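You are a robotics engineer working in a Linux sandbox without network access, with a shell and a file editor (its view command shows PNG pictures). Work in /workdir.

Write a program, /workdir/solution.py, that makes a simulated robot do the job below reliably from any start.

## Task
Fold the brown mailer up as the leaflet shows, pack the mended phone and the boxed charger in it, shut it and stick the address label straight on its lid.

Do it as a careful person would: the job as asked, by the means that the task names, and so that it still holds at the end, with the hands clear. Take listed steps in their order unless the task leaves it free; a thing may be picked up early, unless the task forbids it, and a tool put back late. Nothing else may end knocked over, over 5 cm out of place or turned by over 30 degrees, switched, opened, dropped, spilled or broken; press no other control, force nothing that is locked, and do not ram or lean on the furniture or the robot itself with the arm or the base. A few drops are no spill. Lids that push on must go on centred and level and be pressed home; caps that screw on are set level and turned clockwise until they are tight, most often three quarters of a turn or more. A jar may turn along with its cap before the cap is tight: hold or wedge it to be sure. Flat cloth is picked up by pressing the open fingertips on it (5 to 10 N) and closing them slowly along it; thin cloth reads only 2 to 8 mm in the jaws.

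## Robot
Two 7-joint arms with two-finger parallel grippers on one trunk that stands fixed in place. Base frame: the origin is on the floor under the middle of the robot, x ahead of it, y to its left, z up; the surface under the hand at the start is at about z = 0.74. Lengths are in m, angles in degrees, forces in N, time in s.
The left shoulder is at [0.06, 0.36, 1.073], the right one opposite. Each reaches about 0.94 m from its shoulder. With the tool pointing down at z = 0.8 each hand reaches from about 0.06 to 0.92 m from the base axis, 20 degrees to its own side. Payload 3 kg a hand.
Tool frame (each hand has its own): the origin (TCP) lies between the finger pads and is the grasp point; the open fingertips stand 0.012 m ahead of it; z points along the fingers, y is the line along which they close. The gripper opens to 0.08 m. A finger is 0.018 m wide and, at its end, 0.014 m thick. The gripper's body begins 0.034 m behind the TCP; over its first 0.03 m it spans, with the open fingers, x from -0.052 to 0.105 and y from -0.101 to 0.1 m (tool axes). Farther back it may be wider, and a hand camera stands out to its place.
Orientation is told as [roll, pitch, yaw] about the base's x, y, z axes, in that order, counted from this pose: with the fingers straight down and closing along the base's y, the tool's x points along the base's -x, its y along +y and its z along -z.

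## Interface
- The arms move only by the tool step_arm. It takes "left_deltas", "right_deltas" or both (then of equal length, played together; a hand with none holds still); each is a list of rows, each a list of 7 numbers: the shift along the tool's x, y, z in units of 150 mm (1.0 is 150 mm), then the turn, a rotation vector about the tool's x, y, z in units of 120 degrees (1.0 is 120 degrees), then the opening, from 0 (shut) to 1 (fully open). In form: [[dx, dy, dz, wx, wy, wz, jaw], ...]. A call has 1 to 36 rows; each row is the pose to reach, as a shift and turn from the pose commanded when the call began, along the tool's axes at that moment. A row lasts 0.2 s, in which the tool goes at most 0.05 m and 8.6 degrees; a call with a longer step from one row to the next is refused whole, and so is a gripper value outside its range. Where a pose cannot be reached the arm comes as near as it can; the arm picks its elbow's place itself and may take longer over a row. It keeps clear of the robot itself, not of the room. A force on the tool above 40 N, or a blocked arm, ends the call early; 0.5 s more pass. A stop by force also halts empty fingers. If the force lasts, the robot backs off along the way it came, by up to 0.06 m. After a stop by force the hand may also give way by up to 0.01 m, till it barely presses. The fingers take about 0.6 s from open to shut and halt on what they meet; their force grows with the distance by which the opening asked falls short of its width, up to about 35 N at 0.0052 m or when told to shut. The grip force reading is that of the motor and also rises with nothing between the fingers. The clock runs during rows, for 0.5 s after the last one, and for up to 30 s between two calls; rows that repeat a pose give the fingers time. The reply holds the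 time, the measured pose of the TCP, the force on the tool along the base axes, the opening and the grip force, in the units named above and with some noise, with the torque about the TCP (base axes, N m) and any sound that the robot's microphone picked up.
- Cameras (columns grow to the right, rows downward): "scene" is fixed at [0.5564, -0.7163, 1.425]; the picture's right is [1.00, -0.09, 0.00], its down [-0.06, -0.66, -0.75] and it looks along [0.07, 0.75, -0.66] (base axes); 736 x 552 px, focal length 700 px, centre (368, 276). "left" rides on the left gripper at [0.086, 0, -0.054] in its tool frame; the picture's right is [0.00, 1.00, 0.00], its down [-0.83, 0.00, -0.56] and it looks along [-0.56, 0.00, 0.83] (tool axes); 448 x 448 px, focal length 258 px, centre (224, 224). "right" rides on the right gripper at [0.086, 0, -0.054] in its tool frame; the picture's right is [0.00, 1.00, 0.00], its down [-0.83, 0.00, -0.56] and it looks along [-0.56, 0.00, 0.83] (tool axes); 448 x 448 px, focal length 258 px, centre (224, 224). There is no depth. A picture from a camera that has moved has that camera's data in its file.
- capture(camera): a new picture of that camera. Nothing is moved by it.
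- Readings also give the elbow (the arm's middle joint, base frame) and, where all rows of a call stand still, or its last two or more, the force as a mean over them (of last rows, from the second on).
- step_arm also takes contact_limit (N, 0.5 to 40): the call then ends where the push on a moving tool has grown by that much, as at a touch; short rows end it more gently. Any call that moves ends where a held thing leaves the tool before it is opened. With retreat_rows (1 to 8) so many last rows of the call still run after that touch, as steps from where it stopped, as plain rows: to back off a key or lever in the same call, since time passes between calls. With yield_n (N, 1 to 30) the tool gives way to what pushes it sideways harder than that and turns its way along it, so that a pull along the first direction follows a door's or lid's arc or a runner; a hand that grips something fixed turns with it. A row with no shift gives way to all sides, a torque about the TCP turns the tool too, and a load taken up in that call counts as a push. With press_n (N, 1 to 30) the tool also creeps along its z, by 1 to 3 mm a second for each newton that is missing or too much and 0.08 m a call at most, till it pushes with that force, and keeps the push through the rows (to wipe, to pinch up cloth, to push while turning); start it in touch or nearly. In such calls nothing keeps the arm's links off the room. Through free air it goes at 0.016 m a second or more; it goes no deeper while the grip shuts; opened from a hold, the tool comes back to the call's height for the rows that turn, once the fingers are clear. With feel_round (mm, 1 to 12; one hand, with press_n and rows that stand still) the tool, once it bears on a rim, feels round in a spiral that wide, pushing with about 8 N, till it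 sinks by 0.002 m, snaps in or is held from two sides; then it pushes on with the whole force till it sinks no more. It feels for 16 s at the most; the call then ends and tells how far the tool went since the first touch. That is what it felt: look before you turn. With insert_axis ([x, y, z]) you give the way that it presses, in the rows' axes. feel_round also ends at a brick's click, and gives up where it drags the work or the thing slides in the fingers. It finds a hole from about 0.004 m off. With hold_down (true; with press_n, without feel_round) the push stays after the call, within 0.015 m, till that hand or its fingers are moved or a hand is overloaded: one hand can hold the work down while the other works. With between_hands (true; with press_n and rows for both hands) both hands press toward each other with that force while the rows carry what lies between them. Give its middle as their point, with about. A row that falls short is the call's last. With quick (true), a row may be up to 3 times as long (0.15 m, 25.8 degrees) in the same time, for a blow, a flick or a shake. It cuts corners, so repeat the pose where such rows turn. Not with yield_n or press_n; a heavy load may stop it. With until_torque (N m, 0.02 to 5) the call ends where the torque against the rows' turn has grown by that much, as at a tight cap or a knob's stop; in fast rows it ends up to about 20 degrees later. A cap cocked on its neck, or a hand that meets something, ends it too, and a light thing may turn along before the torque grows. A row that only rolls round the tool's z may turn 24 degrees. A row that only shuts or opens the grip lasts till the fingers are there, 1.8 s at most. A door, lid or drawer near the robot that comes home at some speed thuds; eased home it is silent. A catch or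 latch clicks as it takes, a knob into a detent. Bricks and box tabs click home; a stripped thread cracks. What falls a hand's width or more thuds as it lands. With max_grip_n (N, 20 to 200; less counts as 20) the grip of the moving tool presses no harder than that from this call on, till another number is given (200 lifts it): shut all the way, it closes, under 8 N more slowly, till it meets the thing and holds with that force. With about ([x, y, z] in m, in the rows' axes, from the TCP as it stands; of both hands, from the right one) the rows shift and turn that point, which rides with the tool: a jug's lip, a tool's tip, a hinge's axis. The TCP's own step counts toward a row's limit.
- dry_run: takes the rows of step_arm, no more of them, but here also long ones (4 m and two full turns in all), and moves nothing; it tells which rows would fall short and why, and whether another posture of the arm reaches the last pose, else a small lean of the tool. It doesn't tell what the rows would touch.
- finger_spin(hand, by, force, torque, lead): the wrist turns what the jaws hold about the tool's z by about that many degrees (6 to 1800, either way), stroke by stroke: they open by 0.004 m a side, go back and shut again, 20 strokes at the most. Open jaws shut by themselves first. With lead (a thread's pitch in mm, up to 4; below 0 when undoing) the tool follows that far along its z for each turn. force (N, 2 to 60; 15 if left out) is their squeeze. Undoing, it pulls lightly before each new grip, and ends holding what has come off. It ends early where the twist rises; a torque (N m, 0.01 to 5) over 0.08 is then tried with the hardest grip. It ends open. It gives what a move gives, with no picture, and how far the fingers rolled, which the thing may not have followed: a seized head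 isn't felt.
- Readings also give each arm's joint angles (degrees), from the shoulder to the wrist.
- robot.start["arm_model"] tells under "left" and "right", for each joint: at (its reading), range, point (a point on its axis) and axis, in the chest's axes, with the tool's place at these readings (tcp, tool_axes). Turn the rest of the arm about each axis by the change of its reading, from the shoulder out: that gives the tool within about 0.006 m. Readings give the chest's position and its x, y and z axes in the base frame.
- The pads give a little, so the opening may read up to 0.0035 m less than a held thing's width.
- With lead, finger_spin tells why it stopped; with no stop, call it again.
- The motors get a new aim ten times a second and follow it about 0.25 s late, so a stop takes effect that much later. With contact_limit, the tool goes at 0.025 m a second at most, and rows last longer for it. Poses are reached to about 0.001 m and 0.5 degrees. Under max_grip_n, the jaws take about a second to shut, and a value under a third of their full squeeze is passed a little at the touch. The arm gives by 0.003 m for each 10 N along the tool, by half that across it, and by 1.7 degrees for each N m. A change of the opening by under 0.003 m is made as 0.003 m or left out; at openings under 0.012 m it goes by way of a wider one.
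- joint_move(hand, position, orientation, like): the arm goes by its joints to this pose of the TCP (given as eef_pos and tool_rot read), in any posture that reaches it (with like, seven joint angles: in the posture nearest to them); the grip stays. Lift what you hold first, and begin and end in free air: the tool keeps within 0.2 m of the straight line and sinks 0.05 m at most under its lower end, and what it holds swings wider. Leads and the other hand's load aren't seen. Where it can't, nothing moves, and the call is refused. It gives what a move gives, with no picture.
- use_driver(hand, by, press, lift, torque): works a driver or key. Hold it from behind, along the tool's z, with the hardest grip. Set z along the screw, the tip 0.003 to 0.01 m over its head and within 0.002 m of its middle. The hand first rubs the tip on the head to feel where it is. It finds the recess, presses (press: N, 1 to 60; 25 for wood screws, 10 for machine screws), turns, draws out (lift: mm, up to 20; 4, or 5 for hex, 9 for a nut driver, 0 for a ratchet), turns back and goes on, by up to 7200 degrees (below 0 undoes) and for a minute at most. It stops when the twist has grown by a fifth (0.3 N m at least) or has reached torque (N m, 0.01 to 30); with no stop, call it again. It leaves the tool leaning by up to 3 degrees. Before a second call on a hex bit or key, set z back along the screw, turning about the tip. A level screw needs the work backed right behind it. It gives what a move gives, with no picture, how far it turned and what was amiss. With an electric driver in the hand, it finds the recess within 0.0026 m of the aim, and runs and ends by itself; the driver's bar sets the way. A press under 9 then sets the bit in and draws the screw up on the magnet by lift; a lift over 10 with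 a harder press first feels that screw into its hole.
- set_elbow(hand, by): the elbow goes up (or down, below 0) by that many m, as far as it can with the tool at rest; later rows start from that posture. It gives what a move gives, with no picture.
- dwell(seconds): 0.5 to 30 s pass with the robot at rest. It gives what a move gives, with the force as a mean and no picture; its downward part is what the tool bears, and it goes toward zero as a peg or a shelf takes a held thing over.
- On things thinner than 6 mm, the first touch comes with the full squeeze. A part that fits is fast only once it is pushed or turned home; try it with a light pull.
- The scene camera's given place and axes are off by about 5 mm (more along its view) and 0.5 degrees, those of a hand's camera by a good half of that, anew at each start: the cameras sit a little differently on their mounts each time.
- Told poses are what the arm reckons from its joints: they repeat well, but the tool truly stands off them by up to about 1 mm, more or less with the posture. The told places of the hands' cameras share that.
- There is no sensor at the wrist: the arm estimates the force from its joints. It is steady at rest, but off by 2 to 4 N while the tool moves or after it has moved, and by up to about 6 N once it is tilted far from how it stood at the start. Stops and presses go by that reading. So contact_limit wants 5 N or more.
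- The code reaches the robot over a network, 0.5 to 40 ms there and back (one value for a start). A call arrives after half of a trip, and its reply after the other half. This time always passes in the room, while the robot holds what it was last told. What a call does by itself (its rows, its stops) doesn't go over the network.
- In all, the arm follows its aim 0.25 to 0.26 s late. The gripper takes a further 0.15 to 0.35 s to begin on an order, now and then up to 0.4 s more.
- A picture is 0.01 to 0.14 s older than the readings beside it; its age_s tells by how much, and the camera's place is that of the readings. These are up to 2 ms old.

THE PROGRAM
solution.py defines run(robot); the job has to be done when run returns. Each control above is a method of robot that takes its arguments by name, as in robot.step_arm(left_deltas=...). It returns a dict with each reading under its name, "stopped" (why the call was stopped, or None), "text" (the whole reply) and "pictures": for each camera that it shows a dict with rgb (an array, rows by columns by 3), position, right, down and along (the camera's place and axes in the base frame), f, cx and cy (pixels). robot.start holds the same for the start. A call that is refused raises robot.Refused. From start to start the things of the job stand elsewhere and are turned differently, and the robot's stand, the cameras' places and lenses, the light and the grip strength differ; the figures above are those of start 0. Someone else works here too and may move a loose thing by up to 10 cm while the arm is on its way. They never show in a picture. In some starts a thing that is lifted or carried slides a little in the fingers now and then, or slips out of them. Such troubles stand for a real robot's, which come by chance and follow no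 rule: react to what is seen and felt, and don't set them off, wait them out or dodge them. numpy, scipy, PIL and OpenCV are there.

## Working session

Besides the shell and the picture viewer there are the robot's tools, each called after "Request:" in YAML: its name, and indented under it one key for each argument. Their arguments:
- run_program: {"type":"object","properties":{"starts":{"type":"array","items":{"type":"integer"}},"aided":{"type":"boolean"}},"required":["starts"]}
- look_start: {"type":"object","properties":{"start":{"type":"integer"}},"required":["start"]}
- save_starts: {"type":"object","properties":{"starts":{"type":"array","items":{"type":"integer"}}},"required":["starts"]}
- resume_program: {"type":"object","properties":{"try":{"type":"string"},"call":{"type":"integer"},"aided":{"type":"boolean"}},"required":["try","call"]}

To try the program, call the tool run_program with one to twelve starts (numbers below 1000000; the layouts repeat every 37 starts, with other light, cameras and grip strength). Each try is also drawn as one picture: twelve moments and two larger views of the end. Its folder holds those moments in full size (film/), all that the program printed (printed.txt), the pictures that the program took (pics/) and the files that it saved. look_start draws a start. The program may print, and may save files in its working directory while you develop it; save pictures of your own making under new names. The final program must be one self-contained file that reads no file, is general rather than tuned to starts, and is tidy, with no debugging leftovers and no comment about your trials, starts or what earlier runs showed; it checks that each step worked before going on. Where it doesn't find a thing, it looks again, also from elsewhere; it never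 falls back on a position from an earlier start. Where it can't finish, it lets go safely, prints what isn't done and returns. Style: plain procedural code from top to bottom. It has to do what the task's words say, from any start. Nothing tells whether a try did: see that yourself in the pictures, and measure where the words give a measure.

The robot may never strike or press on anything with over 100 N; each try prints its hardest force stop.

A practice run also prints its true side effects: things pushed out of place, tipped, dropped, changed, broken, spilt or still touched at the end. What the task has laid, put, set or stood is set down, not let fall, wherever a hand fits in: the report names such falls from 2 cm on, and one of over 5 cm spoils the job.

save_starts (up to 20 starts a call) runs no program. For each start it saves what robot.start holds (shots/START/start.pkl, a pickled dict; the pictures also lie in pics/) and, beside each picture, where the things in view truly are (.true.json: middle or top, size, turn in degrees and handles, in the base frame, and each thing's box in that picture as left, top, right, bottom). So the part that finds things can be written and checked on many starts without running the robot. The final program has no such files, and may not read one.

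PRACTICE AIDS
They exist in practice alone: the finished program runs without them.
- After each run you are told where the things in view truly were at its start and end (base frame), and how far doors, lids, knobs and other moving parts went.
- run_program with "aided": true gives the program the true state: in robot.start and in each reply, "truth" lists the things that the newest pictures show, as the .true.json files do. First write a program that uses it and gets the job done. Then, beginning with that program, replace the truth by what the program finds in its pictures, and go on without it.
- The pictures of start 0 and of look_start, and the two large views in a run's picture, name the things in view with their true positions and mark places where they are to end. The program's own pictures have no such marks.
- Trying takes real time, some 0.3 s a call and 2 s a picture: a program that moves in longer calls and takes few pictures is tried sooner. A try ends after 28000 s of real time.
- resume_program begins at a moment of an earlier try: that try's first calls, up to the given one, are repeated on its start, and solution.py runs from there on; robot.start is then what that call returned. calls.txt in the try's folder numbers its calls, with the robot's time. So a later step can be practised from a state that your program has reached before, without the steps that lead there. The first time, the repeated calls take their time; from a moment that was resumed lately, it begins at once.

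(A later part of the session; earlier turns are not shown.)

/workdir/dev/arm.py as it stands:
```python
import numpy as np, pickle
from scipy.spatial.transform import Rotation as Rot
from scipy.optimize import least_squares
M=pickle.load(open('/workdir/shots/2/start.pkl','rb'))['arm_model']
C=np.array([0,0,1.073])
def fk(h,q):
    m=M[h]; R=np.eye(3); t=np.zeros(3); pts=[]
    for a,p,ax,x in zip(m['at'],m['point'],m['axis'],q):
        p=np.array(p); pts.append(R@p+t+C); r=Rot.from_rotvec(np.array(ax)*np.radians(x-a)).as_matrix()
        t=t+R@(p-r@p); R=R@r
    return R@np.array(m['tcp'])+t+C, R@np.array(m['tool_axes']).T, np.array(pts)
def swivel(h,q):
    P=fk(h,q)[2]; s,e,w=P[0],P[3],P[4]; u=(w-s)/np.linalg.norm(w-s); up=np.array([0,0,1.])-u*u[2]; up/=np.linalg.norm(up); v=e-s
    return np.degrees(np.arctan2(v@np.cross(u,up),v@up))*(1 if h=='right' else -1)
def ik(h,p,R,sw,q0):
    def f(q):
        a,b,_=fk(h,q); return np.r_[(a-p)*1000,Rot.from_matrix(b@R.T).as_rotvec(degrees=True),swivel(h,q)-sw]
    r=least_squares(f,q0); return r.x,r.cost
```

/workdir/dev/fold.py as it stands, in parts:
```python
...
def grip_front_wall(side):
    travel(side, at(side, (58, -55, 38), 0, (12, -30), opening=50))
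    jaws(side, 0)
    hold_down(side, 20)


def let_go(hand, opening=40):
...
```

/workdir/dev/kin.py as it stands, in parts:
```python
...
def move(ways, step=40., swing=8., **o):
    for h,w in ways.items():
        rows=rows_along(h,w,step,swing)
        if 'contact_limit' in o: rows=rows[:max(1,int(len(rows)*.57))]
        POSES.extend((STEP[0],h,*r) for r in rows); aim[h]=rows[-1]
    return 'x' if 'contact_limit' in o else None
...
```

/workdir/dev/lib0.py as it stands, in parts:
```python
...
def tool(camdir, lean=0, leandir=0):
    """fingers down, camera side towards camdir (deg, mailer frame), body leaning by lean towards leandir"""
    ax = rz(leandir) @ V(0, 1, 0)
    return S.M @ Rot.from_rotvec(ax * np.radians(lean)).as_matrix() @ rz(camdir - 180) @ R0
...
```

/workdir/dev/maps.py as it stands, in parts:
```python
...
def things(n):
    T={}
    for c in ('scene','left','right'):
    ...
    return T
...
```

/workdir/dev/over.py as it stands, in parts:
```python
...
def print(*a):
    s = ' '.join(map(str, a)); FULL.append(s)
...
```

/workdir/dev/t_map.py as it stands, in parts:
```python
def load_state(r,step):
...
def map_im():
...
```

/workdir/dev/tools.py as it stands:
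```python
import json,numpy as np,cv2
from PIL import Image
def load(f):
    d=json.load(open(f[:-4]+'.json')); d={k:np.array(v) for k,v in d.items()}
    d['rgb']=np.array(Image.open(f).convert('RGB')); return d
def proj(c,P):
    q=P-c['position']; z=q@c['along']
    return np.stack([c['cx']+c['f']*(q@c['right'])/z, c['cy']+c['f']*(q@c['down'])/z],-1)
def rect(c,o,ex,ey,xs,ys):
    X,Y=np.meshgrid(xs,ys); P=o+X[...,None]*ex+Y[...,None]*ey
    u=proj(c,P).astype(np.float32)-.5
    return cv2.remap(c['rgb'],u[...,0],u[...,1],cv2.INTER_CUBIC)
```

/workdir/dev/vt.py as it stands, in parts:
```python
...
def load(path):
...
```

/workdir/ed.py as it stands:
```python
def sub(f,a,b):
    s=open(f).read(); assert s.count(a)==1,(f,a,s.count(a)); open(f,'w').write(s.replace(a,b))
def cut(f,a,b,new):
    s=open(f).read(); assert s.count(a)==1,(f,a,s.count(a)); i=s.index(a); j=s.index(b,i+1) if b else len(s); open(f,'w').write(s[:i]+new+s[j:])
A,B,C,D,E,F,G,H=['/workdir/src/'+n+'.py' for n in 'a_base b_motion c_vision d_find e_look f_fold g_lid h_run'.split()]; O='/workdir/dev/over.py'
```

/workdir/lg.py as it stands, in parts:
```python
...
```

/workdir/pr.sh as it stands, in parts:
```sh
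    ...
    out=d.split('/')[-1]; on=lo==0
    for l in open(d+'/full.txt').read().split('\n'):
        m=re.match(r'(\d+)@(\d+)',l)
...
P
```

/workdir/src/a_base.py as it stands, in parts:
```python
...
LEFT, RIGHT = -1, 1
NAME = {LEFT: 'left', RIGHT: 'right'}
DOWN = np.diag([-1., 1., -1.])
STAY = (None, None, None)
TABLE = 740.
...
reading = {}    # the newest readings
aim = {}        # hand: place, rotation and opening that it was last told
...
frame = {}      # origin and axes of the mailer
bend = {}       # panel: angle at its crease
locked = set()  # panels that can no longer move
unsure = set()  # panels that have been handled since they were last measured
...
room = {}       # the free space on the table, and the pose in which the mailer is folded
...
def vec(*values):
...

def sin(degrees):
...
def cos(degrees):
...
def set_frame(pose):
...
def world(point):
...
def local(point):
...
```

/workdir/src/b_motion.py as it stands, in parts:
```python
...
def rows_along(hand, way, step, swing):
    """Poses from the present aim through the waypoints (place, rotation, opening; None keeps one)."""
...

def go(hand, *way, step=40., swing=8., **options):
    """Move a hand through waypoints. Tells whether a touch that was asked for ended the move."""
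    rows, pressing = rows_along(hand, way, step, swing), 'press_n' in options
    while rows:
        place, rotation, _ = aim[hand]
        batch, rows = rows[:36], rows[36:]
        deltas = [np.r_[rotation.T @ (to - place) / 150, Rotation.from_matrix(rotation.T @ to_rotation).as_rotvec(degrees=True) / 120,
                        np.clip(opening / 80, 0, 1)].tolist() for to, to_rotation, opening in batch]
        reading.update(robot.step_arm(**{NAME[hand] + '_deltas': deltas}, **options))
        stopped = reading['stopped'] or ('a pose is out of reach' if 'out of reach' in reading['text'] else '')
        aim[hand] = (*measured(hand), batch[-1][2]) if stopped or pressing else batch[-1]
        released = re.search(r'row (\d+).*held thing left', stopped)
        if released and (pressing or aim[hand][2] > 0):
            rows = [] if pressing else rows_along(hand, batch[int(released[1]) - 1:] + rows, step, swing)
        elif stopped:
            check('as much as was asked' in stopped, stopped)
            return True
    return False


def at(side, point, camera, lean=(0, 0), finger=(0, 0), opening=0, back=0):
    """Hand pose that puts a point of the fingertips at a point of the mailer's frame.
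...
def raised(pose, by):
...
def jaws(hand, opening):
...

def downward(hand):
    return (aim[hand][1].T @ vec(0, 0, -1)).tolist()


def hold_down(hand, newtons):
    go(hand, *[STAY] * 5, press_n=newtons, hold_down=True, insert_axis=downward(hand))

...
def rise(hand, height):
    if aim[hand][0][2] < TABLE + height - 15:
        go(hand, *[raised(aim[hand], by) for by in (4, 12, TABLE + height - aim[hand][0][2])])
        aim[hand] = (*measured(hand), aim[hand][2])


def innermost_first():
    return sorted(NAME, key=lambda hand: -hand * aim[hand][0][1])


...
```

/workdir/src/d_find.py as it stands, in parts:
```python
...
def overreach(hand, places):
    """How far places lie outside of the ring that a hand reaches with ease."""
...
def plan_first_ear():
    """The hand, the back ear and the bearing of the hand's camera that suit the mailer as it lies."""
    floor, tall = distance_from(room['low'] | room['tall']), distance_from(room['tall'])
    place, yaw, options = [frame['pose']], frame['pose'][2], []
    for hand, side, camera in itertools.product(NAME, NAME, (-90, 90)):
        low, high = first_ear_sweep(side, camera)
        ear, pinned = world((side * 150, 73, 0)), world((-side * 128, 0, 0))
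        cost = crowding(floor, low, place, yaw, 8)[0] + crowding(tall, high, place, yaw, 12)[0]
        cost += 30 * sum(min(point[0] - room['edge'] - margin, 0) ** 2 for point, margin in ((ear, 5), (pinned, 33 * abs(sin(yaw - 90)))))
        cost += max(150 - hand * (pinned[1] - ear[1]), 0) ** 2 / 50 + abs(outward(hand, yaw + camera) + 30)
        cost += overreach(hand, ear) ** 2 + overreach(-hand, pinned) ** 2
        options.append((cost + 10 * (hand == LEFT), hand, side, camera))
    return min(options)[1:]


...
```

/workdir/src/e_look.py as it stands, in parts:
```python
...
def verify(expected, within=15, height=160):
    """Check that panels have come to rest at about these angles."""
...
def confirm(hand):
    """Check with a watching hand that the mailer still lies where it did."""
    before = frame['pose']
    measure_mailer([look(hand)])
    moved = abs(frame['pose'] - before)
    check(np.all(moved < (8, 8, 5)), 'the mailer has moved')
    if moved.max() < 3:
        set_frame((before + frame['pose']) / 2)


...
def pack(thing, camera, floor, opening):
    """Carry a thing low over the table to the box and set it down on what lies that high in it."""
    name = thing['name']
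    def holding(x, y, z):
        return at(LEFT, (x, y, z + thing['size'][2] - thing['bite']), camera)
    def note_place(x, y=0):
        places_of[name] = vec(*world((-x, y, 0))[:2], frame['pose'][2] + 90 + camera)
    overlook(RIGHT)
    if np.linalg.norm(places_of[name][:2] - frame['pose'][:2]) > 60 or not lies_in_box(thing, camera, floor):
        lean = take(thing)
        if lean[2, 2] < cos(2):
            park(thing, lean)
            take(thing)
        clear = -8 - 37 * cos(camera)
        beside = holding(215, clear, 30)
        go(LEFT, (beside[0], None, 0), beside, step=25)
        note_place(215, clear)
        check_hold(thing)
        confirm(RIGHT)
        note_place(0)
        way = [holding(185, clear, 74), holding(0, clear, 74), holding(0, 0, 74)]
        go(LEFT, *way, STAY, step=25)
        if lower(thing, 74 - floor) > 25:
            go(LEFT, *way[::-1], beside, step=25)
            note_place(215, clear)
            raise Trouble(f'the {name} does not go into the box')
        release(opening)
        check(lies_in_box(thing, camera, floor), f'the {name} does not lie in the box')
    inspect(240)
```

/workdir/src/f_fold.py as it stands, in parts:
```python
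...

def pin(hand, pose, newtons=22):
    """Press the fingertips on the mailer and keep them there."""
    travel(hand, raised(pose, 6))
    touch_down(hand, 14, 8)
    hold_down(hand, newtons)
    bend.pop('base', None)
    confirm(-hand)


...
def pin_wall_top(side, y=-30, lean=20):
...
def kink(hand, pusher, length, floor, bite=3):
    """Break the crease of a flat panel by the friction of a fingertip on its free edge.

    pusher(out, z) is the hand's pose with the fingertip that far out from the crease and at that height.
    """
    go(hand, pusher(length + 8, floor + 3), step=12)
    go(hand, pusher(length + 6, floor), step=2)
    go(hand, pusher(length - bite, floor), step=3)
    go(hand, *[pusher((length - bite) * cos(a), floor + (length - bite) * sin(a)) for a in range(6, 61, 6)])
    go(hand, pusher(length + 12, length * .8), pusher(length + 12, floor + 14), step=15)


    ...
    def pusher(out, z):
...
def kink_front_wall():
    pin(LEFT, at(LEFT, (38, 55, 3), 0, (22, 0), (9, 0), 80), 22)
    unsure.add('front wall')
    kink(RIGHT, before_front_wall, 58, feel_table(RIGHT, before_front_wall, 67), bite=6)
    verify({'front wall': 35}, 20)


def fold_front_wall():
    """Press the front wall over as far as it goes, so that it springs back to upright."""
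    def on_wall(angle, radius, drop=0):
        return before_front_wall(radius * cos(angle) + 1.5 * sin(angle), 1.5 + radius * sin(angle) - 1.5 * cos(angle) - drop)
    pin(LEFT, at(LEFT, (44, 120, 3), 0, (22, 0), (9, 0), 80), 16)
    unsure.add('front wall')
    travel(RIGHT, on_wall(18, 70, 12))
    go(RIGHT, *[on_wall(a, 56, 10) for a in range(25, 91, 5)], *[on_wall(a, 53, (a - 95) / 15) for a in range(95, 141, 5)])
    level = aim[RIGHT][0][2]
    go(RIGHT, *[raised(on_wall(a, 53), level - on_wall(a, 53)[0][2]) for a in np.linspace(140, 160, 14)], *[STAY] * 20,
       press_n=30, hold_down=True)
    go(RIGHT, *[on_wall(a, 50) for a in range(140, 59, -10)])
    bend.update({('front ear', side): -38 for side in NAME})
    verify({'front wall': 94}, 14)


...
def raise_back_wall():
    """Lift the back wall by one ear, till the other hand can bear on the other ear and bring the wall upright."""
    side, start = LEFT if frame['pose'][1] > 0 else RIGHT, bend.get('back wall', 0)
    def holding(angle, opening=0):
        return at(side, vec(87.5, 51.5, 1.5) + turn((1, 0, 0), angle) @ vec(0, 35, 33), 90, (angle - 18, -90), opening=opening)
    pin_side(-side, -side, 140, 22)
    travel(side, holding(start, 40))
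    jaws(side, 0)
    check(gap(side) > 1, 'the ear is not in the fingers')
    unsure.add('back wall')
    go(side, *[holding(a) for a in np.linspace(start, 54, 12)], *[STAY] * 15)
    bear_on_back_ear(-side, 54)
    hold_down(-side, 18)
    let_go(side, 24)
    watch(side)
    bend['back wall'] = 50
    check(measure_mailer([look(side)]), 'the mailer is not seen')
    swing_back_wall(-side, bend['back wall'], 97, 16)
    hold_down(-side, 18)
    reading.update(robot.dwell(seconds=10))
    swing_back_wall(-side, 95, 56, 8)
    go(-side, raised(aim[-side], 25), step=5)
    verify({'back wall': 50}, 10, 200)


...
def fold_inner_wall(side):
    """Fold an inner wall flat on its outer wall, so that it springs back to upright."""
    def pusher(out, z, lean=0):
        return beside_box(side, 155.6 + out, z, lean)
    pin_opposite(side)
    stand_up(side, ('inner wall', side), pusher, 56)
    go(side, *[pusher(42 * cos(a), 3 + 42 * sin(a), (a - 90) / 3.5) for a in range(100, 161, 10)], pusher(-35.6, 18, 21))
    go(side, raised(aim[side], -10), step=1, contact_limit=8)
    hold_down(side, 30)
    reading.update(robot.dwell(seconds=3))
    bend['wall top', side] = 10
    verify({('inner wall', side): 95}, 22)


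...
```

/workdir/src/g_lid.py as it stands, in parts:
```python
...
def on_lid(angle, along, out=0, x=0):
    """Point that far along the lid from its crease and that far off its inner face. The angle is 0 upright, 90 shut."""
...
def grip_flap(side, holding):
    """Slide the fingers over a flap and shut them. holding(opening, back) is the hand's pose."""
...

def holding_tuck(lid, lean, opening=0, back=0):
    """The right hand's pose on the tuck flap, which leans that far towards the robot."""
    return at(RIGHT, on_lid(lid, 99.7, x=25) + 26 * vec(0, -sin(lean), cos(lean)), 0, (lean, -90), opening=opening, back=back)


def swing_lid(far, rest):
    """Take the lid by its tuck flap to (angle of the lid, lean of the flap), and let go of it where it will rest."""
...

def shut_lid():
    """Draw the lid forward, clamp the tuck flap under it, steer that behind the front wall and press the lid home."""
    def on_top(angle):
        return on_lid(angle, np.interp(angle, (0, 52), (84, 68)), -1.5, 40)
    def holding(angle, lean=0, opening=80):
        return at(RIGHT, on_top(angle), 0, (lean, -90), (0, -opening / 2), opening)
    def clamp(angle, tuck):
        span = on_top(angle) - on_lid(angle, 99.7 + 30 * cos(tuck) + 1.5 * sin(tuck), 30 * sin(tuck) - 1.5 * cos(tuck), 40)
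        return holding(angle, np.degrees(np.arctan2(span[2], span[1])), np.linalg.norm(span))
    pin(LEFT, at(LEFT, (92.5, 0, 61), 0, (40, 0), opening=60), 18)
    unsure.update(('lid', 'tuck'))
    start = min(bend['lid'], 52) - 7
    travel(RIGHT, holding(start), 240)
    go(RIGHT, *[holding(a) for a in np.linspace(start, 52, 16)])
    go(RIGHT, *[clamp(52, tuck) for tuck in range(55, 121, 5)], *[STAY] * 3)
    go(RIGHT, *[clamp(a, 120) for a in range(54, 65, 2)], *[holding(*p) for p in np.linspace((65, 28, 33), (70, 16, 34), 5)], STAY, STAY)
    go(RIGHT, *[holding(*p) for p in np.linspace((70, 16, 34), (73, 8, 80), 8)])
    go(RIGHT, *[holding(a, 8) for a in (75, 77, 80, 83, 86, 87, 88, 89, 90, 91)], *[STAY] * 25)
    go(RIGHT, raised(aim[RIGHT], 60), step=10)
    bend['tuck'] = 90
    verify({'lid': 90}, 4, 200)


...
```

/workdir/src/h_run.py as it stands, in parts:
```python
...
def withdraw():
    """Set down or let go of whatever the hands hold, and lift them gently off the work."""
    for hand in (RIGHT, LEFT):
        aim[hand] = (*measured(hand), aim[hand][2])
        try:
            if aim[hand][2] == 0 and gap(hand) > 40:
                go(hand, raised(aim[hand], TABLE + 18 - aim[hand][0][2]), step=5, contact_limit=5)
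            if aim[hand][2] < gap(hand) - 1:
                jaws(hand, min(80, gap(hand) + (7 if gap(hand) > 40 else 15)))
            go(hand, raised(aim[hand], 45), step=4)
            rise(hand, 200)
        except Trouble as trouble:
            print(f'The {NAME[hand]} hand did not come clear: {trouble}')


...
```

```bash
cd /workdir; ./lg.py 066 34 123 136; ./lg.py 066 34 228 242; ls dev; python3 - <<'P'
import pickle,numpy as np
S,L,C=pickle.load(open('runs/066_start34/log.pkl','rb'))
for n,k,r in C:
    if n in(127,135): print(r['text'])
P
```

```text
frame [640.2  64.1 269.9]
124 joint 212 l[-34,55,160] F[2,-2,0] g80 r[139,-13,292] F[0,1,1] g80 
125 step_ 215 l[-34,55,24] F[2,0,-0] g80 r[139,-13,292] F[0,1,2] g80 
126 step_ 217 l[-34,55,18] F[2,-1,1] g80 r[139,-13,292] F[0,1,1] g80 stopped in row 10 (left hand):
127 step_ 219 l[-34,56,17] F[-1,-9,23] g80 r[139,-14,292] F[0,0,1] g80 
129 joint 221 l[-34,56,17] F[1,-6,21] g80 r[30,-132,161] F[-1,1,1] g80 
130 step_ 223 l[-34,56,17] F[1,-6,23] g80 r[30,-131,20] F[-0,1,0] g0 
131 step_ 226 l[-34,56,17] F[1,-6,22] g80 r[30,-132,12] F[1,2,1] g0 stopped in row 10 (right hand)
132 step_ 226 l[-34,56,17] F[1,-6,22] g80 r[30,-130,16] F[0,1,1] g0 
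133 step_ 227 l[-34,56,17] F[1,-6,22] g80 r[30,-130,16] F[0,0,1] g0 
134 step_ 228 l[-34,56,17] F[1,-6,22] g80 r[29,-128,13] F[0,-0,1] g0 
135 step_ 229 l[-35,57,18] F[0,-1,4] g80 r[30,-121,13] F[1,1,1] g0 stopped in row 4 (left hand): 
frame [650.   64.7 271.3]
228 joint 354 l[-34,55,160] F[3,-1,1] g80 r[138,-19,292] F[-0,0,1] g80 
229 step_ 356 l[-34,55,23] F[4,-0,1] g80 r[137,-19,292] F[0,1,0] g80 
230 step_ 359 l[-35,55,18] F[3,-0,1] g80 r[137,-19,292] F[0,1,1] g80 stopped in row 12 (left hand):
231 step_ 361 l[-35,55,17] F[-1,-7,21] g80 r[137,-19,292] F[0,1,1] g80 
233 joint 362 l[-34,56,17] F[1,-6,21] g80 r[29,-132,160] F[-0,2,2] g80 
234 step_ 364 l[-34,56,17] F[-1,-7,23] g80 r[30,-132,20] F[0,2,2] g0 
235 step_ 367 l[-34,56,17] F[-1,-7,23] g80 r[30,-132,12] F[-0,2,-1] g0 stopped in row 11 (right hand)
236 step_ 368 l[-34,56,17] F[-1,-7,23] g80 r[29,-132,16] F[-0,2,2] g0 
237 step_ 369 l[-34,56,17] F[-1,-7,21] g80 r[30,-131,15] F[-0,1,1] g0 
238 step_ 370 l[-34,56,17] F[-1,-7,21] g80 r[30,-128,13] F[0,2,0] g0 
239 step_ 371 l[-34,58,17] F[1,-1,20] g80 r[30,-119,13] F[2,-6,0] g0 
240 step_ 374 l[-34,58,18] F[1,0,22] g80 r[30,-93,60] F[6,-9,9] g0 
241 step_ 375 l[-34,58,18] F[1,-0,22] g80 r[30,-134,27] F[0,1,2] g0 
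242 step_ 377 l[-35,55,148] F[2,0,0] g80 r[30,-134,26] F[0,1,1] g0 
arm.py
core.py
dbg.py
e1.py
e2.py
e3.py
e4.py
e5.py
e6.py
fold.py
kin.py
label.py
lib0.py
lid.py
maps.py
near.py
over.py
play.py
rep.py
sim.py
states
survey.py
t0.py
t_find.py
t_hand.py
t_lab.py
t_lab2.py
t_map.py
t_meas.py
t_park.py
tools.py
vt.py
x.py
x2.py
clock: 218.7
left_eef_pos: [0.6958, 0.0981, 0.7574]
left_tool_rot: [0.0, -22.0, -90.1]
left_wrist_force: [-9.2, 0.7, 23.4]
left_mean force: [-7.26, 0.15, 19.21]
left_still pressing with: 22
left_ft_torque: [0.27, 0.19, -0.07]
left_finger_gap: 0.0801
left_finger_force: 0.1
left_joint angles: [-24.6, 67.8, 49.6, 94.4, -41.7, 35.6, -54.5]
left_elbow: [0.371, 0.4329, 1.143]
right_eef_pos: [0.6263, -0.0746, 1.0324]
right_tool_rot: [-0.1, -3.8, 58.1]
right_wrist_force: [0.3, -0.3, 1.3]
right_mean force: [0.42, -0.25, 1.23]
right_ft_torque: [0.06, -0.12, 0.04]
right_finger_gap: 0.0801
right_finger_force: 0.1
right_joint angles: [-36.5, 43.8, 78.3, 102.5, -44.9, 69.2, -4.3]
right_elbow: [0.2941, -0.432, 1.2893]
left joints allow a turn about the tool's z of: [160.0, -230.0]
chest position: [-0.0005, 0.0001, 1.0731]
chest axes: [[1.0, 0.0, 0.0007], [0.0, 1.0, 0.0], [-0.0007, 0.0, 1.0]]
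clock: 229.4
left_eef_pos: [0.6974, 0.0985, 0.7577]
left_tool_rot: [0.0, -22.0, -90.0]
left_wrist_force: [-1.4, -0.4, 4.1]
left_ft_torque: [0.12, 0.07, -0.06]
left_finger_gap: 0.0799
left_finger_force: 0.0
left_joint angles: [-24.5, 67.7, 49.6, 94.3, -41.6, 35.7, -54.7]
left_elbow: [0.3711, 0.4329, 1.143]
right_eef_pos: [0.5188, 0.0347, 0.7531]
right_tool_rot: [0.1, 0.1, 90.0]
right_wrist_force: [1.1, -1.3, 1.2]
right_ft_torque: [0.13, 0.11, 0.09]
right_finger_gap: 0.0
right_finger_force: 19.6
right_joint angles: [-14.3, 67.5, 59.5, 106.6, -73.6, 56.2, -9.0]
right_elbow: [0.376, -0.3669, 1.155]
right joints allow a turn about the tool's z of: [200.0, -200.0]
chest position: [-0.0002, -0.0002, 1.073]
chest axes: [[1.0, 0.0, 0.0001], [0.0, 1.0, 0.0], [-0.0001, 0.0, 1.0]]
stops so far: 1, the hardest at 40 N
stopped in row 4 (left hand): the force on the tool passed its limit at 40 N (the readings are from after the stop); the commanded pose is now the measured one
```

```bash
cd /workdir; grep -h "STOP@\|Could not" runs/06[3-6]_*/full.txt /dev/null -H | grep -v " r tcp.*XX" | cut -c1-190 | grep "Could not" | sed 's/runs\///; s/\/full.txt//' | uniq -c
```

```text
      1 063_start28:Could not lock the right side: stopped in row 1 (left hand): the force on the tool passed its limit at 40 N (the readings are from after the stop); the commanded po
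      1 063_start28:Could not pack the phone: the phone does not go into the box
      1 063_start28:Could not stick the label on: a pose is out of reach
      1 064_start28:Could not pack the phone: the hand met nothing
      1 064_start28:Could not pack the phone: the mailer is not seen
      3 065_start11:Could not stick the label on: a pose is out of reach
      1 065_start11:Could not press the label down: the hand met nothing
      1 065_start19:Could not shut the lid: lid rests at 47 degrees
      3 065_start19:Could not stick the label on: a pose is out of reach
      1 065_start28:Could not make room: stopped in row 23 (left hand): the held thing left the tool; the commanded pose is now the measured one
      2 065_start28:Could not fold the left inner wall: the hand met nothing
      4 065_start33:Could not make room: a pose is out of reach
      1 065_start6:Could not lift the front wall: stopped in row 4 (left hand): the force on the tool passed its limit at 40 N (the readings are from after the stop); the commanded pos
      1 065_start6:Could not lift the front wall: front wall rests at 0 degrees
      1 065_start6:Could not lift the front wall: front wall rests at 5 degrees
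      1 065_start6:Could not press the label down: the hand met nothing
      1 066_start1:Could not raise the back wall: stopped in row 3 (right hand): the force on the tool passed its limit at 40 N (the readings are from after the stop); the commanded po
      5 066_start1:Could not pack the charger: the mailer is not seen
      1 066_start11:Could not make room: the charger is not in the fingers
      6 066_start16:Could not fold the first back ear: a pose is out of reach
      1 066_start19:Could not lift the front wall: stopped in row 10 (right hand): the force on the tool passed its limit at 40 N (the readings are from after the stop); the commanded 
      1 066_start19:Could not fold the front wall: stopped in row 14 (left hand): the force on the tool passed its limit at 40 N (the readings are from after the stop); the commanded p
      4 066_start19:Could not stick the label on: a pose is out of reach
      1 066_start25:Could not pack the charger: a finger met something beside the charger
      1 066_start33:Could not lift the front wall: stopped in row 4 (left hand): the force on the tool passed its limit at 40 N (the readings are from after the stop); the commanded po
      4 066_start34:Could not lift the front wall: stopped in row 4 (left hand): the force on the tool passed its limit at 40 N (the readings are from after the stop); the commanded po
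      2 066_start34:Could not crease the tuck flap: a pose is out of reach
      1 066_start5:Could not fold the right inner wall: stopped in row 3 (right hand): the force on the tool passed its limit at 40 N (the readings are from after the stop); the comman
      1 066_start7:Could not pack the charger: stopped in row 8 (left hand): the held thing left the tool; the commanded pose is now the measured one
```

```bash
cd /workdir; python3 - <<'P'
import pickle,glob,numpy as np
from scipy.spatial.transform import Rotation
np.set_printoptions(precision=0,suppress=True)
rows={}
for d in sorted(glob.glob('runs/066_*')):
    S,L,C=pickle.load(open(d+'/log.pkl','rb'))
    st=sorted((v[0],k) for k,v in S.items())
    for i,(n,k,r) in enumerate(C):
        if i and 'as much as' in (C[i-1][2]['stopped'] or '') and 'still pressing' in r['text']:
            step=[k for m,k in st if m<n][-1]
            h='left' if '(left' in C[i-1][2]['stopped'] else 'right'
            p=np.array(r[h+'_eef_pos'])*1000; p0=np.array(C[i-1][2][h+'_eef_pos'])*1000
            F=np.array(C[min(i+1,len(C)-1)][2][h+'_wrist_force'])
            rows.setdefault((step,h),[]).append(f"{p[0]:.0f},{p[1]:.0f}:F{F[0]:.0f},{F[1]:.0f},{F[2]:.0f}")
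for k in sorted(rows):
    if k[0] in(2,4,5,6,9,10,11,13,16,18,22): print(k,' '.join(sorted(rows[k])[::max(1,len(rows[k])//7)]))
P
```

```text
(2, 'left') 414,104:F-1,3,22 515,33:F-0,0,2 542,-28:F-0,0,-0 582,156:F-4,-0,23 654,226:F-7,2,22 688,-86:F-5,6,22 709,41:F0,-0,-2 724,-54:F-2,-1,1 726,85:F0,-1,1
(2, 'right') 402,-233:F1,-2,22 468,-46:F0,-3,22 493,-226:F-1,-2,22 576,-134:F-1,-0,-1 576,-214:F-4,-3,23 647,-372:F0,-0,-2 655,-123:F1,-1,1 700,-60:F0,-0,-2 777,-199:F-8,-2,21
(4, 'left') 472,6:F-2,3,21 495,142:F-2,2,22 526,189:F1,-1,23 590,92:F-6,4,23 591,210:F-7,2,22 601,269:F1,1,1 613,134:F-4,4,22 712,127:F1,0,1 712,221:F0,-2,-0
(4, 'right') 531,-11:F-5,-4,23 568,-138:F0,0,-2 584,-260:F1,-2,-1 628,-154:F1,-0,0 640,-152:F-5,-4,21 640,-58:F-6,-4,23 664,-188:F-1,-3,0 664,-70:F1,-1,-2 675,-60:F1,-1,-1
(5, 'left') 540,-72:F-3,3,22 551,54:F-2,4,22 604,118:F-4,2,22 647,122:F-7,2,23 651,37:F-4,3,21 696,98:F-6,-1,21 700,99:F-6,-2,21 705,100:F-6,-1,21
(5, 'right') 364,-11:F1,1,-2 398,80:F-1,1,-0 456,12:F1,0,1 460,57:F-0,-0,-1 509,-60:F-0,-1,-3 512,34:F0,-0,1 516,34:F1,-1,0
(6, 'left') 606,-58:F-4,3,16 616,-53:F-3,3,15 616,60:F-1,2,16 650,152:F-3,1,14 666,144:F-2,-1,16 714,129:F-2,2,15 718,11:F-6,-0,16 718,29:F-3,3,16 763,11:F-2,1,15 771,108:F-6,-2,16
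(9, 'left') 487,20:F-2,4,23 540,26:F2,-1,17 601,105:F-4,5,22 643,106:F-4,1,22 654,103:F4,0,17 695,104:F3,0,17
(9, 'right') 499,-117:F-4,-4,22 534,-26:F-4,-2,21 552,-113:F3,1,19 567,-118:F-2,-3,22 586,-22:F2,2,17 596,-50:F-4,-3,21 602,-60:F-5,-3,22 604,-59:F-4,-2,22 618,-124:F4,2,17 647,-45:F3,2,18 651,-42:F4,-2,17 658,-72:F-6,-3,22 710,-66:F4,-0,17
(10, 'left') 488,9:F-2,3,23 495,141:F-1,5,22 496,141:F-1,6,21 503,180:F-1,4,22 550,232:F-5,3,22 599,207:F-4,2,22 600,91:F-4,5,22 619,133:F-5,3,22 650,93:F-6,4,21 656,187:F-7,1,23
(10, 'right') 501,-112:F-4,-1,30 501,-211:F1,1,-3 545,-338:F0,1,0 550,-20:F-4,2,30 574,-63:F-7,0,30 601,-158:F1,-1,-1 608,-261:F-2,-3,-2 628,-144:F-1,0,-2 654,-259:F0,-2,-0 666,-165:F1,-2,1
(11, 'left') 488,16:F-3,4,23 500,145:F-4,4,22 505,184:F-1,-0,22 553,240:F-5,3,23 600,212:F-4,2,23 601,98:F-6,5,22 621,140:F-4,4,21 652,100:F-6,3,22 659,190:F-8,3,23
(11, 'right') 499,-191:F1,-2,-2 539,-318:F-0,0,0 547,-96:F-1,-1,-0 564,-193:F2,0,-1 593,-140:F2,-2,1 606,-236:F0,-1,-1 625,-123:F-0,0,-0 653,-238:F-1,-0,-1 665,-145:F2,-0,2
(13, 'left') 448,117:F-1,0,2 462,19:F0,-3,30 474,253:F2,0,-0 527,248:F0,-2,30 568,318:F0,0,-1 575,107:F-1,-1,31 598,152:F-2,-3,29 625,105:F-2,-4,31 631,299:F-1,-2,0
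(13, 'right') 474,-111:F1,-0,21 505,-242:F-0,-1,21 528,-15:F-1,-2,22 549,-66:F-1,-5,22 555,-108:F1,-1,22 582,-158:F-2,-1,22 598,-43:F-1,-4,22 630,-159:F-4,-5,23 640,-65:F1,-3,21
(16, 'right') 475,-109:F-2,-2,20 504,-241:F-1,-3,21 529,-14:F-2,-3,23 550,-66:F1,-7,22 555,-106:F-1,-1,22 582,-156:F-3,-6,22 596,-44:F-1,-3,22 631,-158:F-2,-4,22 639,-62:F-0,-5,21
(18, 'left') 468,22:F-2,2,21 481,156:F1,2,22 481,194:F-1,-2,21 530,250:F2,-0,21 580,222:F0,-1,20 584,110:F0,4,23 606,156:F0,1,23 633,109:F2,1,21 638,203:F-2,-2,22
(22, 'left') 501,-7:F-1,-0,17 505,122:F0,1,16 557,216:F-2,1,16 608,190:F-0,1,17 611,75:F-3,2,17 625,120:F3,3,16 660,75:F-1,2,17
```

```bash
cd /workdir; cat dev/t_park.py; echo ------; cat dev/t_hand.py | head -40; echo -----; cat dev/rep.py | head -70
```

```text
exec(open('dev/t_map.py').read())
ims=[]
for s in STARTS:
    load_state(s,1); out=f'{s}'
    for th in (PHONE,CHARGER):
        if in_the_way(th,10):
            places_of[th['name']]=plan_parking(th); out+=' moved'
        p=places_of[th['name']]; out+=f' {th["name"]} {((p[:2]-room["goal"][:2])@spin(room["goal"][2])[:2,:2]).round()} {in_the_way(th,-3):d}{in_the_way(th,5):d} r{np.hypot(p[0]-60,p[1]-360):.0f}'
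    print(out); ims.append(map_im())
sheet(ims,3)
------
ims=[]
for r in RUNS:
    V=run_views(r,lambda l:l['cam']=='left' and l['reading']['left_eef_pos'][2]<.86 and (l['step']<4 or l['step'] in(19,20))); s=r
    for v in V:
        restore(v); p,R=measured(LEFT)
        if R[2,2]>-.99: continue
        n=min([k for k in('mended phone','boxed charger') if k in v['truth']],key=lambda k:np.linalg.norm(tp(v['truth'][k])[:2]-p[:2]),default=None)
        if n is None: continue
        th=PHONE if 'phone' in n else CHARGER; t=v['truth'][n]; held=gap(LEFT)<60
        w={**v,'position':v['position']-vec(0,0,30*held)}
        q,sc=search([w],th['marks'],p,(40,40),8,np.arange(0,360,15)); th={**th,'least':0}; q=find([w],th,p,(40,40)); e=q-tp(t); e[2]=wrap(e[2],180)
        s+=f" {th['name'][0]}{'H' if held else ''}{sc:.2f}{e.round()}"
        if held: ims.append(cv2.resize(draw(w,[project(w,body(th,q))]),None,fx=.5,fy=.5))
    print(s)
sheet(ims[:12],6)
-----
"""src/ on the replica, vision replaced by truth. python3 dev/rep.py "code" """
import sys,glob,inspect as ins; sys.path.insert(0,'/workdir/dev')
import sim
for f in sorted(glob.glob('/workdir/src/*.py')): exec(compile(open(f).read(),f,'exec'))
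np.set_printoptions(precision=1,suppress=True,linewidth=200)
def tname(p): return 'brown mailer ' + {'tuck': 'tuck flap'}.get(p, p) if isinstance(p, str) else f"brown mailer {NAME[p[1]]} {p[0].replace('wing', 'lid wing')}"
def sname(p): return (p[0] + p.split()[-1][:2] if ' ' in p else p[:2]) if isinstance(p, str) else NAME[p[1]][0] + sname(p[0])
def I(v): return ','.join(f'{x:.0f}' for x in v)
def truth(): return {t['name']:t for t in robot.truth()}
ERR=vec(0,0,0); TRACE=''; SHOW=''
def look(h): return None
def measure_mailer(views):
    T=truth(); t=T['brown mailer']; set_frame(vec(t['centre'][0]*1000,t['centre'][1]*1000,t['yaw'])+ERR)
    for p in PANELS:
        if p!='base' and p not in locked and (p in bend or abs(T[tname(p)]['now'])>5): bend[p]=T[tname(p)]['now']
    unsure.clear(); return True
def state(tag=''):
    T=truth(); t=T['brown mailer']; A=' '.join(f"{sname(p)}={T[tname(p)]['now']:.0f}" for p in PANELS if sname(p) in SHOW.split())
    F=' '.join(f"{NAME[h][0].upper()}[{I(robot.F[NAME[h]]@frame['axes'])}]" for h in NAME)
    print(tag,A,f"d={I(local(t['centre']*1000)[:2])},{wrap(t['yaw']-frame['pose'][2]):.0f} t{t['tilt']}",F,'|',robot.contacts()); robot.snap(tag)
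_go=go
def go(hand,*way,**o):
    try: return _go(hand,*way,**o)
    finally:
        fs=[f for f in ins.stack(0)[1:5] if f.function not in ('go','jaws')]
        if fs and fs[0].function in TRACE.split(): state(f'{fs[0].function[:7]}:{fs[0].lineno}')
def begin(st=None,**kw):
    global robot
    robot=sim.Robot(st,**kw); reading.update(robot.start); bend.clear(); locked.clear()
    for h in NAME: aim[h]=(*measured(h),80)
    measure_mailer(0); locked.update(p for p in PANELS if tname(p)[13:] in (kw.get('lock') or robot.lock or {})); return robot
def attempt(f,*a):
    try: f(*a)
    except Trouble as t: print('TROUBLE',t)
EARS={"front wall":(87,87),**{f"{a} {b} ear":(90,90 if b=="back" else 95) for a in("left","right") for b in("front","back")}}
HALF={"front wall":89,"back wall":89,**{f"right {b}":90 for b in("front ear","back ear","outer wall","wall top","inner wall")}}
BOX={**HALF,**{f"left {b}":90 for b in("front ear","back ear","outer wall","wall top","inner wall")}}
exec(sys.argv[1])
```

```bash
cd /workdir; cat dev/t_map.py; echo ----; cat dev/t_lab.py | head -30; nproc
```

```text
def load_state(r,step):
    z=pickle.loads(pickle.load(open(glob.glob(f'/workdir/runs/{r}')[0]+'/log.pkl','rb'))[0][step][1])
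    for k in ('aim','mount','frame','bend','locked','places_of','room'): globals()[k].clear(); globals()[k].update(z[k])
    reading.update(z['reading'])
def map_im():
    im=np.full(GRID.shape[:2]+(3,),255,np.uint8); im[GRID[...,0]<room['edge']]=200
    im[needed_cells()>0]=(255,240,200); im[shade([placed(s,frame['pose']) for s in mailer_solids({})])>0]=(230,190,130); im[room['low']>0]=(150,150,200); im[room['tall']>0]=(90,90,90)
    for th,c in ((PHONE,(0,200,0)),(CHARGER,(0,0,255))): im[shade([body(th,places_of[th['name']])])>0]=c
    return im[::-1,::-1].copy()
----
import sys; sys.path.insert(0,'/workdir/dev')
import arm
from maps import things
for f in ('f_fold','g_lid'): exec(open(f'/workdir/src/{f}.py').read())
RG=np.array(arm.M['right']['range'])
def margins(p,R,h='right',sws=range(-30,121,15)):
    out=[]; q=vec(-50,60,70,130,-90,50,50)
    for sw in sws:
        best=None
        for q0 in (vec(-70,55,75,140,-80,60,0),vec(0,20,10,130,0,40,-45),vec(-40,50,50,140,-150,40,0),vec(-40,50,50,140,120,40,-100)):
            x,c=arm.ik(h,p/1000,R,sw,q0)
            if c>1e-3: continue
            x=wrap(x-RG.mean(1))+RG.mean(1); m=np.minimum(x-RG[:,0],RG[:,1]-x)
            if best is None or m.min()>best[0]: best=(m.min(),m.argmin()+1,x)
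        out.append(best)
    return out
def show(o): return ' '.join('  --  ' if b is None else f'{b[0]:3.0f}/{b[1]} ' for b in o)
2
```

```bash
cd /workdir; python3 - <<'P'
import sys; sys.path.insert(0,'dev')
from maps import things
for k,t in things(1).items():
    if not k.startswith('brown mailer '): print(k,{a:b for a,b in t.items() if a in('centre','size','yaw','top')})
P
grep -h "edge" runs/06*/full.txt runs/05[6-9]*/full.txt -H | sed 's/runs\///; s/\/full.txt//' | sort -t_ -k2 -u | cut -c1-80
```

```text
brown mailer {'centre': [0.56, 0.035, 0.741], 'size': [0.181, 0.103, 0.003], 'yaw': -138.0}
mended phone {'centre': [0.604, 0.222, 0.748], 'size': [0.05, 0.118, 0.017], 'yaw': -102.0}
boxed charger {'centre': [0.828, 0.197, 0.749], 'size': [0.052, 0.074, 0.019], 'yaw': 37.0}
address label {'centre': [0.502, -0.303, 0.815], 'size': [0.058, 0.076, 0.0], 'yaw': -93.0}
label feeder {'centre': [0.547, -0.306, 0.777], 'size': [0.12, 0.118, 0.075], 'yaw': -93.0}
earpiece {'centre': [0.585, 0.37, 0.754], 'size': [0.014, 0.007, 0.005], 'yaw': -90.0}
058_start0:  edge 402.0 goal [540.   5. -90.] err [ 0.2  0.3 -0.2]
059_start0:  edge 406.0 goal [545.  10. -90.] err [ 0.7  0.1 -0.1]
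066_start11:  edge 502.0 goal [640. -30. -90.] err [-0.7 -0.6  0.1]
065_start11:  edge 502.0 goal [640. -30. -90.] err [-0.7 -0.8  0. ]
061_start11:  edge 502.0 goal [640. -30. -90.] err [-0.8 -0.7  0. ]
060_start11:  edge 502.0 goal [640. -30. -90.] err [-0.8 -0.8  0. ]
059_start11:  edge 502.0 goal [640. -30. -90.] err [-0.9 -0.7  0. ]
058_start11:  edge 502.0 goal [640. -50. -90.] err [-0.7 -0.5  0. ]
066_start16:  edge 402.0 goal [540. -20. -90.] err [ 0.4 -1.7  0.4]
061_start19:  edge 302.0 goal [ 490. -110.  -82.] err [0.3 0.7 0.1]
065_start19:  edge 302.0 goal [ 490. -110.  -82.] err [0.4 0.9 0.1]
060_start19:  edge 302.0 goal [ 490. -110.  -82.] err [0.8 0.9 0.1]
058_start19:  edge 302.0 goal [ 490. -115.  -82.] err [0.2 0.7 0.1]
059_start19:  edge 302.0 goal [ 490. -115.  -82.] err [0.3 0.9 0.2]
066_start19:  edge 302.0 goal [ 490. -115.  -82.] err [0.5 1.1 0.1]
066_start1:  edge 402.0 goal [560.  70. -74.] err [-0.3 -0.2 -0.4]
065_start22:  edge 402.0 goal [590. -35. -86.] err [ 0.  -0.6  0.3]
066_start25:  edge 350.0 goal [530. 110. -90.] err [-0.6  0.5 -0.4]
065_start28:  edge 350.0 goal [530.  15. -90.] err [-2.2 -0.1 -0.2]
059_start28:  edge 350.0 goal [530.  15. -90.] err [-2.3 -0.4 -0.1]
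061_start28:  edge 350.0 goal [535.  15. -90.] err [-2.   0.3 -0.2]
058_start28:  edge 350.0 goal [540.  10. -86.] err [-1.8  0.2 -0.4]
061_start2:  edge 354.0 goal [495. -20. -90.] err [ 0.1 -0.5 -0.2]
060_start2:  edge 354.0 goal [495. -20. -90.] err [ 0.2 -0.5 -0.2]
058_start2:  edge 354.0 goal [495. -20. -90.] err [-0.  -0.7 -0.2]
066_start33:  edge 450.0 goal [590. -30. -90.] err [-0.2 -0.6 -0. ]
065_start33:  edge 454.0 goal [595. -30. -90.] err [ 0.3 -0.3 -0.1]
066_start34:  edge 502.0 goal [640.  65. -90.] err [-0.9 -0.3  0. ]
066_start5:  edge 354.0 goal [495.  20. -90.] err [ 0.2 -1.4  0.3]
066_start6:  edge 450.0 goal [ 590.   15. -102.] err [-1.5 -0.1 -0.4]
065_start6:  edge 450.0 goal [ 595.   -5. -106.] err [-1.5 -0.1 -0.4]
059_start7:  edge 450.0 goal [590.  85. -90.] err [-1.2  1.1 -0.1]
066_start7:  edge 450.0 goal [590.  85. -90.] err [-1.2  1.2 -0. ]
058_start7:  edge 450.0 goal [590.  85. -90.] err [-1.4  1.1 -0. ]
060_start7:  edge 450.0 goal [590.  85. -90.] err [-1.4  1.2 -0.1]
061_start7:  edge 450.0 goal [590.  85. -90.] err [-1.5  1.1 -0. ]
```

```bash
cd /workdir; grep -c "LOST" runs/06[5-6]_*/full.txt | tr '\n' ' '; echo; ./pr.sh 066 25 19 19; ./pr.sh 066 11 0 1;  ./pr.sh 066 7 19 19; ./pr.sh 066 19 5 6; grep -n "STOP" runs/066_start1/full.txt runs/066_start5/full.txt | cut -c1-150
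```

```text
runs/065_start11/full.txt:0 runs/065_start19/full.txt:0 runs/065_start22/full.txt:0 runs/065_start28/full.txt:0 runs/065_start33/full.txt:0 runs/065_start6/full.txt:0 runs/066_start1/full.txt:11 runs/066_start11/full.txt:0 runs/066_start16/full.txt:0 runs/066_start19/full.txt:0 runs/066_start25/full.txt:0 runs/066_start33/full.txt:0 runs/066_start34/full.txt:0 runs/066_start5/full.txt:0 runs/066_start6/full.txt:0 runs/066_start7/full.txt:0 
066_start25 |19@485 find ch 0.68 Could not pack the charger: a finger met something beside the charger NOT FOUND charger [401. 261. 109.] 0.42 find ch 0.62 find ch 0.71 c ERR[ 0.4 1.6 -1.1] li=-60 find ch 0.93 ERR[ 2.6 -0.3 0.2]
066_start11 |0@0 find ph 0.35 NOT FOUND charger [805. 63. -88.] 0.43 find la 0.86 find ch 0.68 find ma 0.12 edge 502.0 goal [640. -30. -90.] err [-0.7 -0.6 0.1] |1@24 find ph 0.47 find ch 0.67 Could not make room: the charger is not in the fingers NOT FOUND charger [725. 91. -87.] 0.5 find ch 0.63 find ch 0.66 find ph 0.33 find ch 0.64
066_start7 |19@483 find ch 0.57 ERR[-0.1 2.6 -0.2] Could not pack the charger: stopped in row 8 (left hand): the held thing left the tool; the commanded pose is now the me v ERR[-0.1 1.7 0.5] NOT FOUND charger [592. 301. 163.] 0.14 find ch 0.67 ERR[-2.5 2.2 1.2] find ch 0.58 ERR[-0.3 3.2 -0.1] c ERR[1.3 3. 0. ] li=-60 find ch 0.75 v ERR[-0.2 1.6 0.5]
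066_start19 |5@110 c ERR[ 1.2 1.9 -0.2] STOP@118 l tcp[-34,55,18] F[1,-0,2] q[-19,74,59,106,-81,35,-2] STOP@118 r tcp[30,-132,12] F[0,1,-1] q[-49,52,62,150,-91,44,-6] Could not lift the front wall: stopped in row 10 (right hand): the force on the tool passed its limit at 40 N v ERR[ 1.3 1.4 -0.2] c ERR[ 1.3 1.5 -0.3] v fwa=25 |6@153 STOP@162 l tcp[-41,124,18] F[-0,-0,2] q[-19,79,61,96,-75,38,-14] STOP@162 r tcp[29,-20,37] F[-1,-2,9] q[-45,55,64,135,-78,48,-21] Could not fold the front wall: stopped in row 14 (left hand): the force on the tool passed its limit at 40 N v ERR[ 0.6 1.5 -0.4] fwa=83 lfea=-13(0) rfea=-13(0) c ERR[ 0.2 1.9 -0.4] v ERR[ 1.5 2.1 -0.2] fwa=96 lfea=-42 rfea=-42
runs/066_start1/full.txt:27:  STOP@211 l tcp[-87,39,60] F[1,2,-0] q[-33,44,55,130,-113,49,-58]
runs/066_start1/full.txt:28:  STOP@211 r tcp[136,1,18] F[1,-0,1] q[-34,75,61,106,-61,44,-53]
runs/066_start5/full.txt:31:  STOP@235 l tcp[-123,-1,17] F[1,3,-0] q[-50,65,61,133,-84,38,-17]
runs/066_start5/full.txt:32:  STOP@235 r tcp[131,0,21] F[-0,-1,3] q[-51,72,62,130,-85,37,-21]
```

```bash
cd /workdir; python3 - <<'P'
from ed import *
sub(B,'''def go(hand, *way, step=40., swing=8., **options):
    """Move a hand through waypoints. Tells whether a touch that was asked for ended the move."""''',
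'''def go(hand, *way, step=40., swing=8., exact=True, **options):
    """Move a hand through waypoints. Tells whether a touch that was asked for ended the move."""''')
sub(B,"if 'out of reach' in reading['text'] else '')","if exact and 'out of reach' in reading['text'] else '')")
sub(B,"for by in (4, 12, TABLE + height - aim[hand][0][2])])","for by in (4, 12, TABLE + height - aim[hand][0][2])], exact=False)")
sub(B,'''def downward(hand):
    return (aim[hand][1].T @ vec(0, 0, -1)).tolist()


def hold_down(hand, newtons):
    go(hand, *[STAY] * 5, press_n=newtons, hold_down=True, insert_axis=downward(hand))''',
'''def downward(hand, pull=0):
    """Down, or that many degrees from it towards the robot, in the axes of a tool."""
    return (aim[hand][1].T @ vec(-sin(pull), 0, -cos(pull))).tolist()


def hold_down(hand, newtons, pull=0):
    go(hand, *[STAY] * 5, press_n=newtons, hold_down=True, insert_axis=downward(hand, pull))''')
sub(F,'''def pin(hand, pose, newtons=22):''','''def pin(hand, pose, newtons=22, pull=0):''')
sub(F,'''    hold_down(hand, newtons)
    bend.pop''','''    hold_down(hand, newtons, pull)
    bend.pop''')
sub(F,"(9, 0), 80), 22)\n    unsure.add('front wall')\n    kink","(9, 0), 80), 22, 10)\n    unsure.add('front wall')\n    kink")
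sub(F,"(9, 0), 80), 16)","(9, 0), 80), 18, 10)")
sub(F,"go(hand, pusher(length - bite, floor), step=3)","go(hand, pusher(length - bite, floor), step=1.5)")
sub(F,"    hold_down(side, 30)\n","    hold_down(side, 20)\n    hold_down(side, 30)\n")
sub(D,'''        ear, pinned = world((side * 150, 73, 0)), world((-side * 128, 0, 0))''','''        ear, pinned, wrist = world((side * 150, 73, 0)), world((-side * 128, 0, 0)), world((-side * 177, 0, 0))''')
sub(D,"overreach(-hand, pinned) ** 2","overreach(-hand, wrist) ** 2")
sub(E,'''    measure_mailer([look(hand)])
    moved =''','''    check(measure_mailer([look(hand)]), 'the mailer is not seen')
    moved =''')
sub(E,'''        go(LEFT, (beside[0], None, 0), beside, step=25)''','''        past_lid = world(np.minimum(local(aim[LEFT][0]), (-215, 230, 99)))
        go(LEFT, (past_lid, None, 0), (beside[0], None, 0), beside, step=25)''')
sub(H,"go(hand, raised(aim[hand], 45), step=4)","go(hand, raised(aim[hand], 45), step=4, exact=False)")
cut(G,'def holding_tuck','def shut_lid','''def swing_lid(far, rest, *pin_place):
    """Take the lid by its tuck flap to (angle of the lid, lean of the flap), and let go of it where it will rest."""
    side, start = nearer_hand(), (bend['lid'], bend['lid'] + bend.get('tuck', 0))
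    def holding(lid, lean, opening=0, back=0):
        return at(side, on_lid(lid, 99.7, x=25) + 26 * vec(0, -sin(lean), cos(lean)), 0, (lean, -90), opening=opening, back=back)
    pin_wall_top(-side, *pin_place)
    grip_flap(side, lambda *fingers: holding(*start, *fingers))
    unsure.update(('lid', 'tuck'))
    go(side, *[holding(*angles) for angles in np.linspace(start, far, 22)], *[STAY] * 14)
    go(side, *[holding(*angles) for angles in np.linspace(far, rest, 8)])
    jaws(side, 36)
    go(side, holding(*rest, 36, 50))


def bend_lid_back():
    """Crease the tuck flap, and with that bend the lid back out of the way."""
    swing_lid((-106, 20), (-62, 10))
    verify({'lid': -62, 'tuck': 70}, 16, 240)


def stand_lid_up():
    swing_lid((18, 73), (4, 68), -44, 25)
    verify({'lid': 3, 'tuck': 66}, 14, 240)


''')
sub(F,"side, start = LEFT if frame['pose'][1] > 0 else RIGHT, bend.get('back wall', 0)","side, start = nearer_hand(), bend.get('back wall', 0)")
sub(B,'''def innermost_first():''','''def nearer_hand():
    return LEFT if frame['pose'][1] > 0 else RIGHT


def innermost_first():''')
P
cat > dev/t_reach.py <<'P'
# wrist reach of every waypoint for a given work pose (kinematic, no physics)
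import sys,glob,inspect as ins
for f in sorted(glob.glob('/workdir/src/*.py')): exec(compile(open(f).read(),f,'exec'))
def stretch(hand,p,R):
    s=vec(60,-360*hand,1073); w=p-210*R[:,2]; d=s-w; n=d-R[:,2]*(d@R[:,2]); w=w+88*n/np.linalg.norm(n); return np.linalg.norm(w-s)
REC={}; NOW=['']
def note(hand,p,R): REC.setdefault((NOW[0],NAME[hand][0]),[]).append(stretch(hand,p,R))
def go(hand,*way,step=40.,swing=8.,exact=True,**o):
    for r in rows_along(hand,way,step,swing):
        if exact: note(hand,*r[:2])
        aim[hand]=r
    return 'contact_limit' in o
def cross(hand,p,R): aim[hand]=(p,R,aim[hand][2]); note(hand,p,R); return True
def measured(hand): return aim[hand][:2]
def gap(hand): return 3
def check(*a): pass
def look(h): pass
def measure_mailer(v): return True
def touch_down(h,d,l=0): go(h,raised(aim[h],-8)); return 8
class R_:
    def dwell(s,**k): return {}
robot=R_(); reading['text']='click'
def job(pose):
    REC.clear(); bend.clear(); locked.clear(); set_frame(pose)
    for h in NAME: aim[h]=(vec(550,-250*h,1000),DOWN,80)
    room['handle']=RIGHT
    for f,*a in [(fold_back_ear,LEFT,LEFT),(fold_back_ear,RIGHT,RIGHT),(kink_front_wall,),(fold_front_wall,),(fold_front_ear,RIGHT),(fold_front_ear,LEFT),(raise_back_wall,),*[(f,s) for s in(RIGHT,LEFT) for f in(fold_inner_wall,raise_outer_wall,lock_side)],(fold_wing,LEFT),(fold_wing,RIGHT),(bend_lid_back,),(stand_lid_up,),(shut_lid,),(lay_label,)]:
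        NOW[0]=f.__name__+(NAME[a[0]][0] if a else ''); f(*a)
    return ' '.join(f'{k[0]}/{k[1]}:{max(v):.0f}' for k,v in REC.items() if max(v)>695)
if __name__=='__main__':
    for p in eval(sys.argv[1]): print(p,job(p))
P
python3 dev/t_reach.py "[(665,65,-90),(650,65,-90),(650,-30,-90),(650,0,-90),(600,85,-90),(600,130,-90),(595,-5,-106),(540,120,-90),(490,-115,-82),(650,110,-90),(650,-80,-90)]"
```

```text
(665, 65, -90) raise_back_wall/l:707
(650, 65, -90) 
(650, -30, -90) raise_back_wall/r:702
(650, 0, -90) raise_back_wall/r:712
(600, 85, -90) 
(600, 130, -90) 
(595, -5, -106) 
(540, 120, -90) 
(490, -115, -82) 
(650, 110, -90) fold_back_earr/r:703
(650, -80, -90) fold_front_wall/l:705 lay_label/l:709
```

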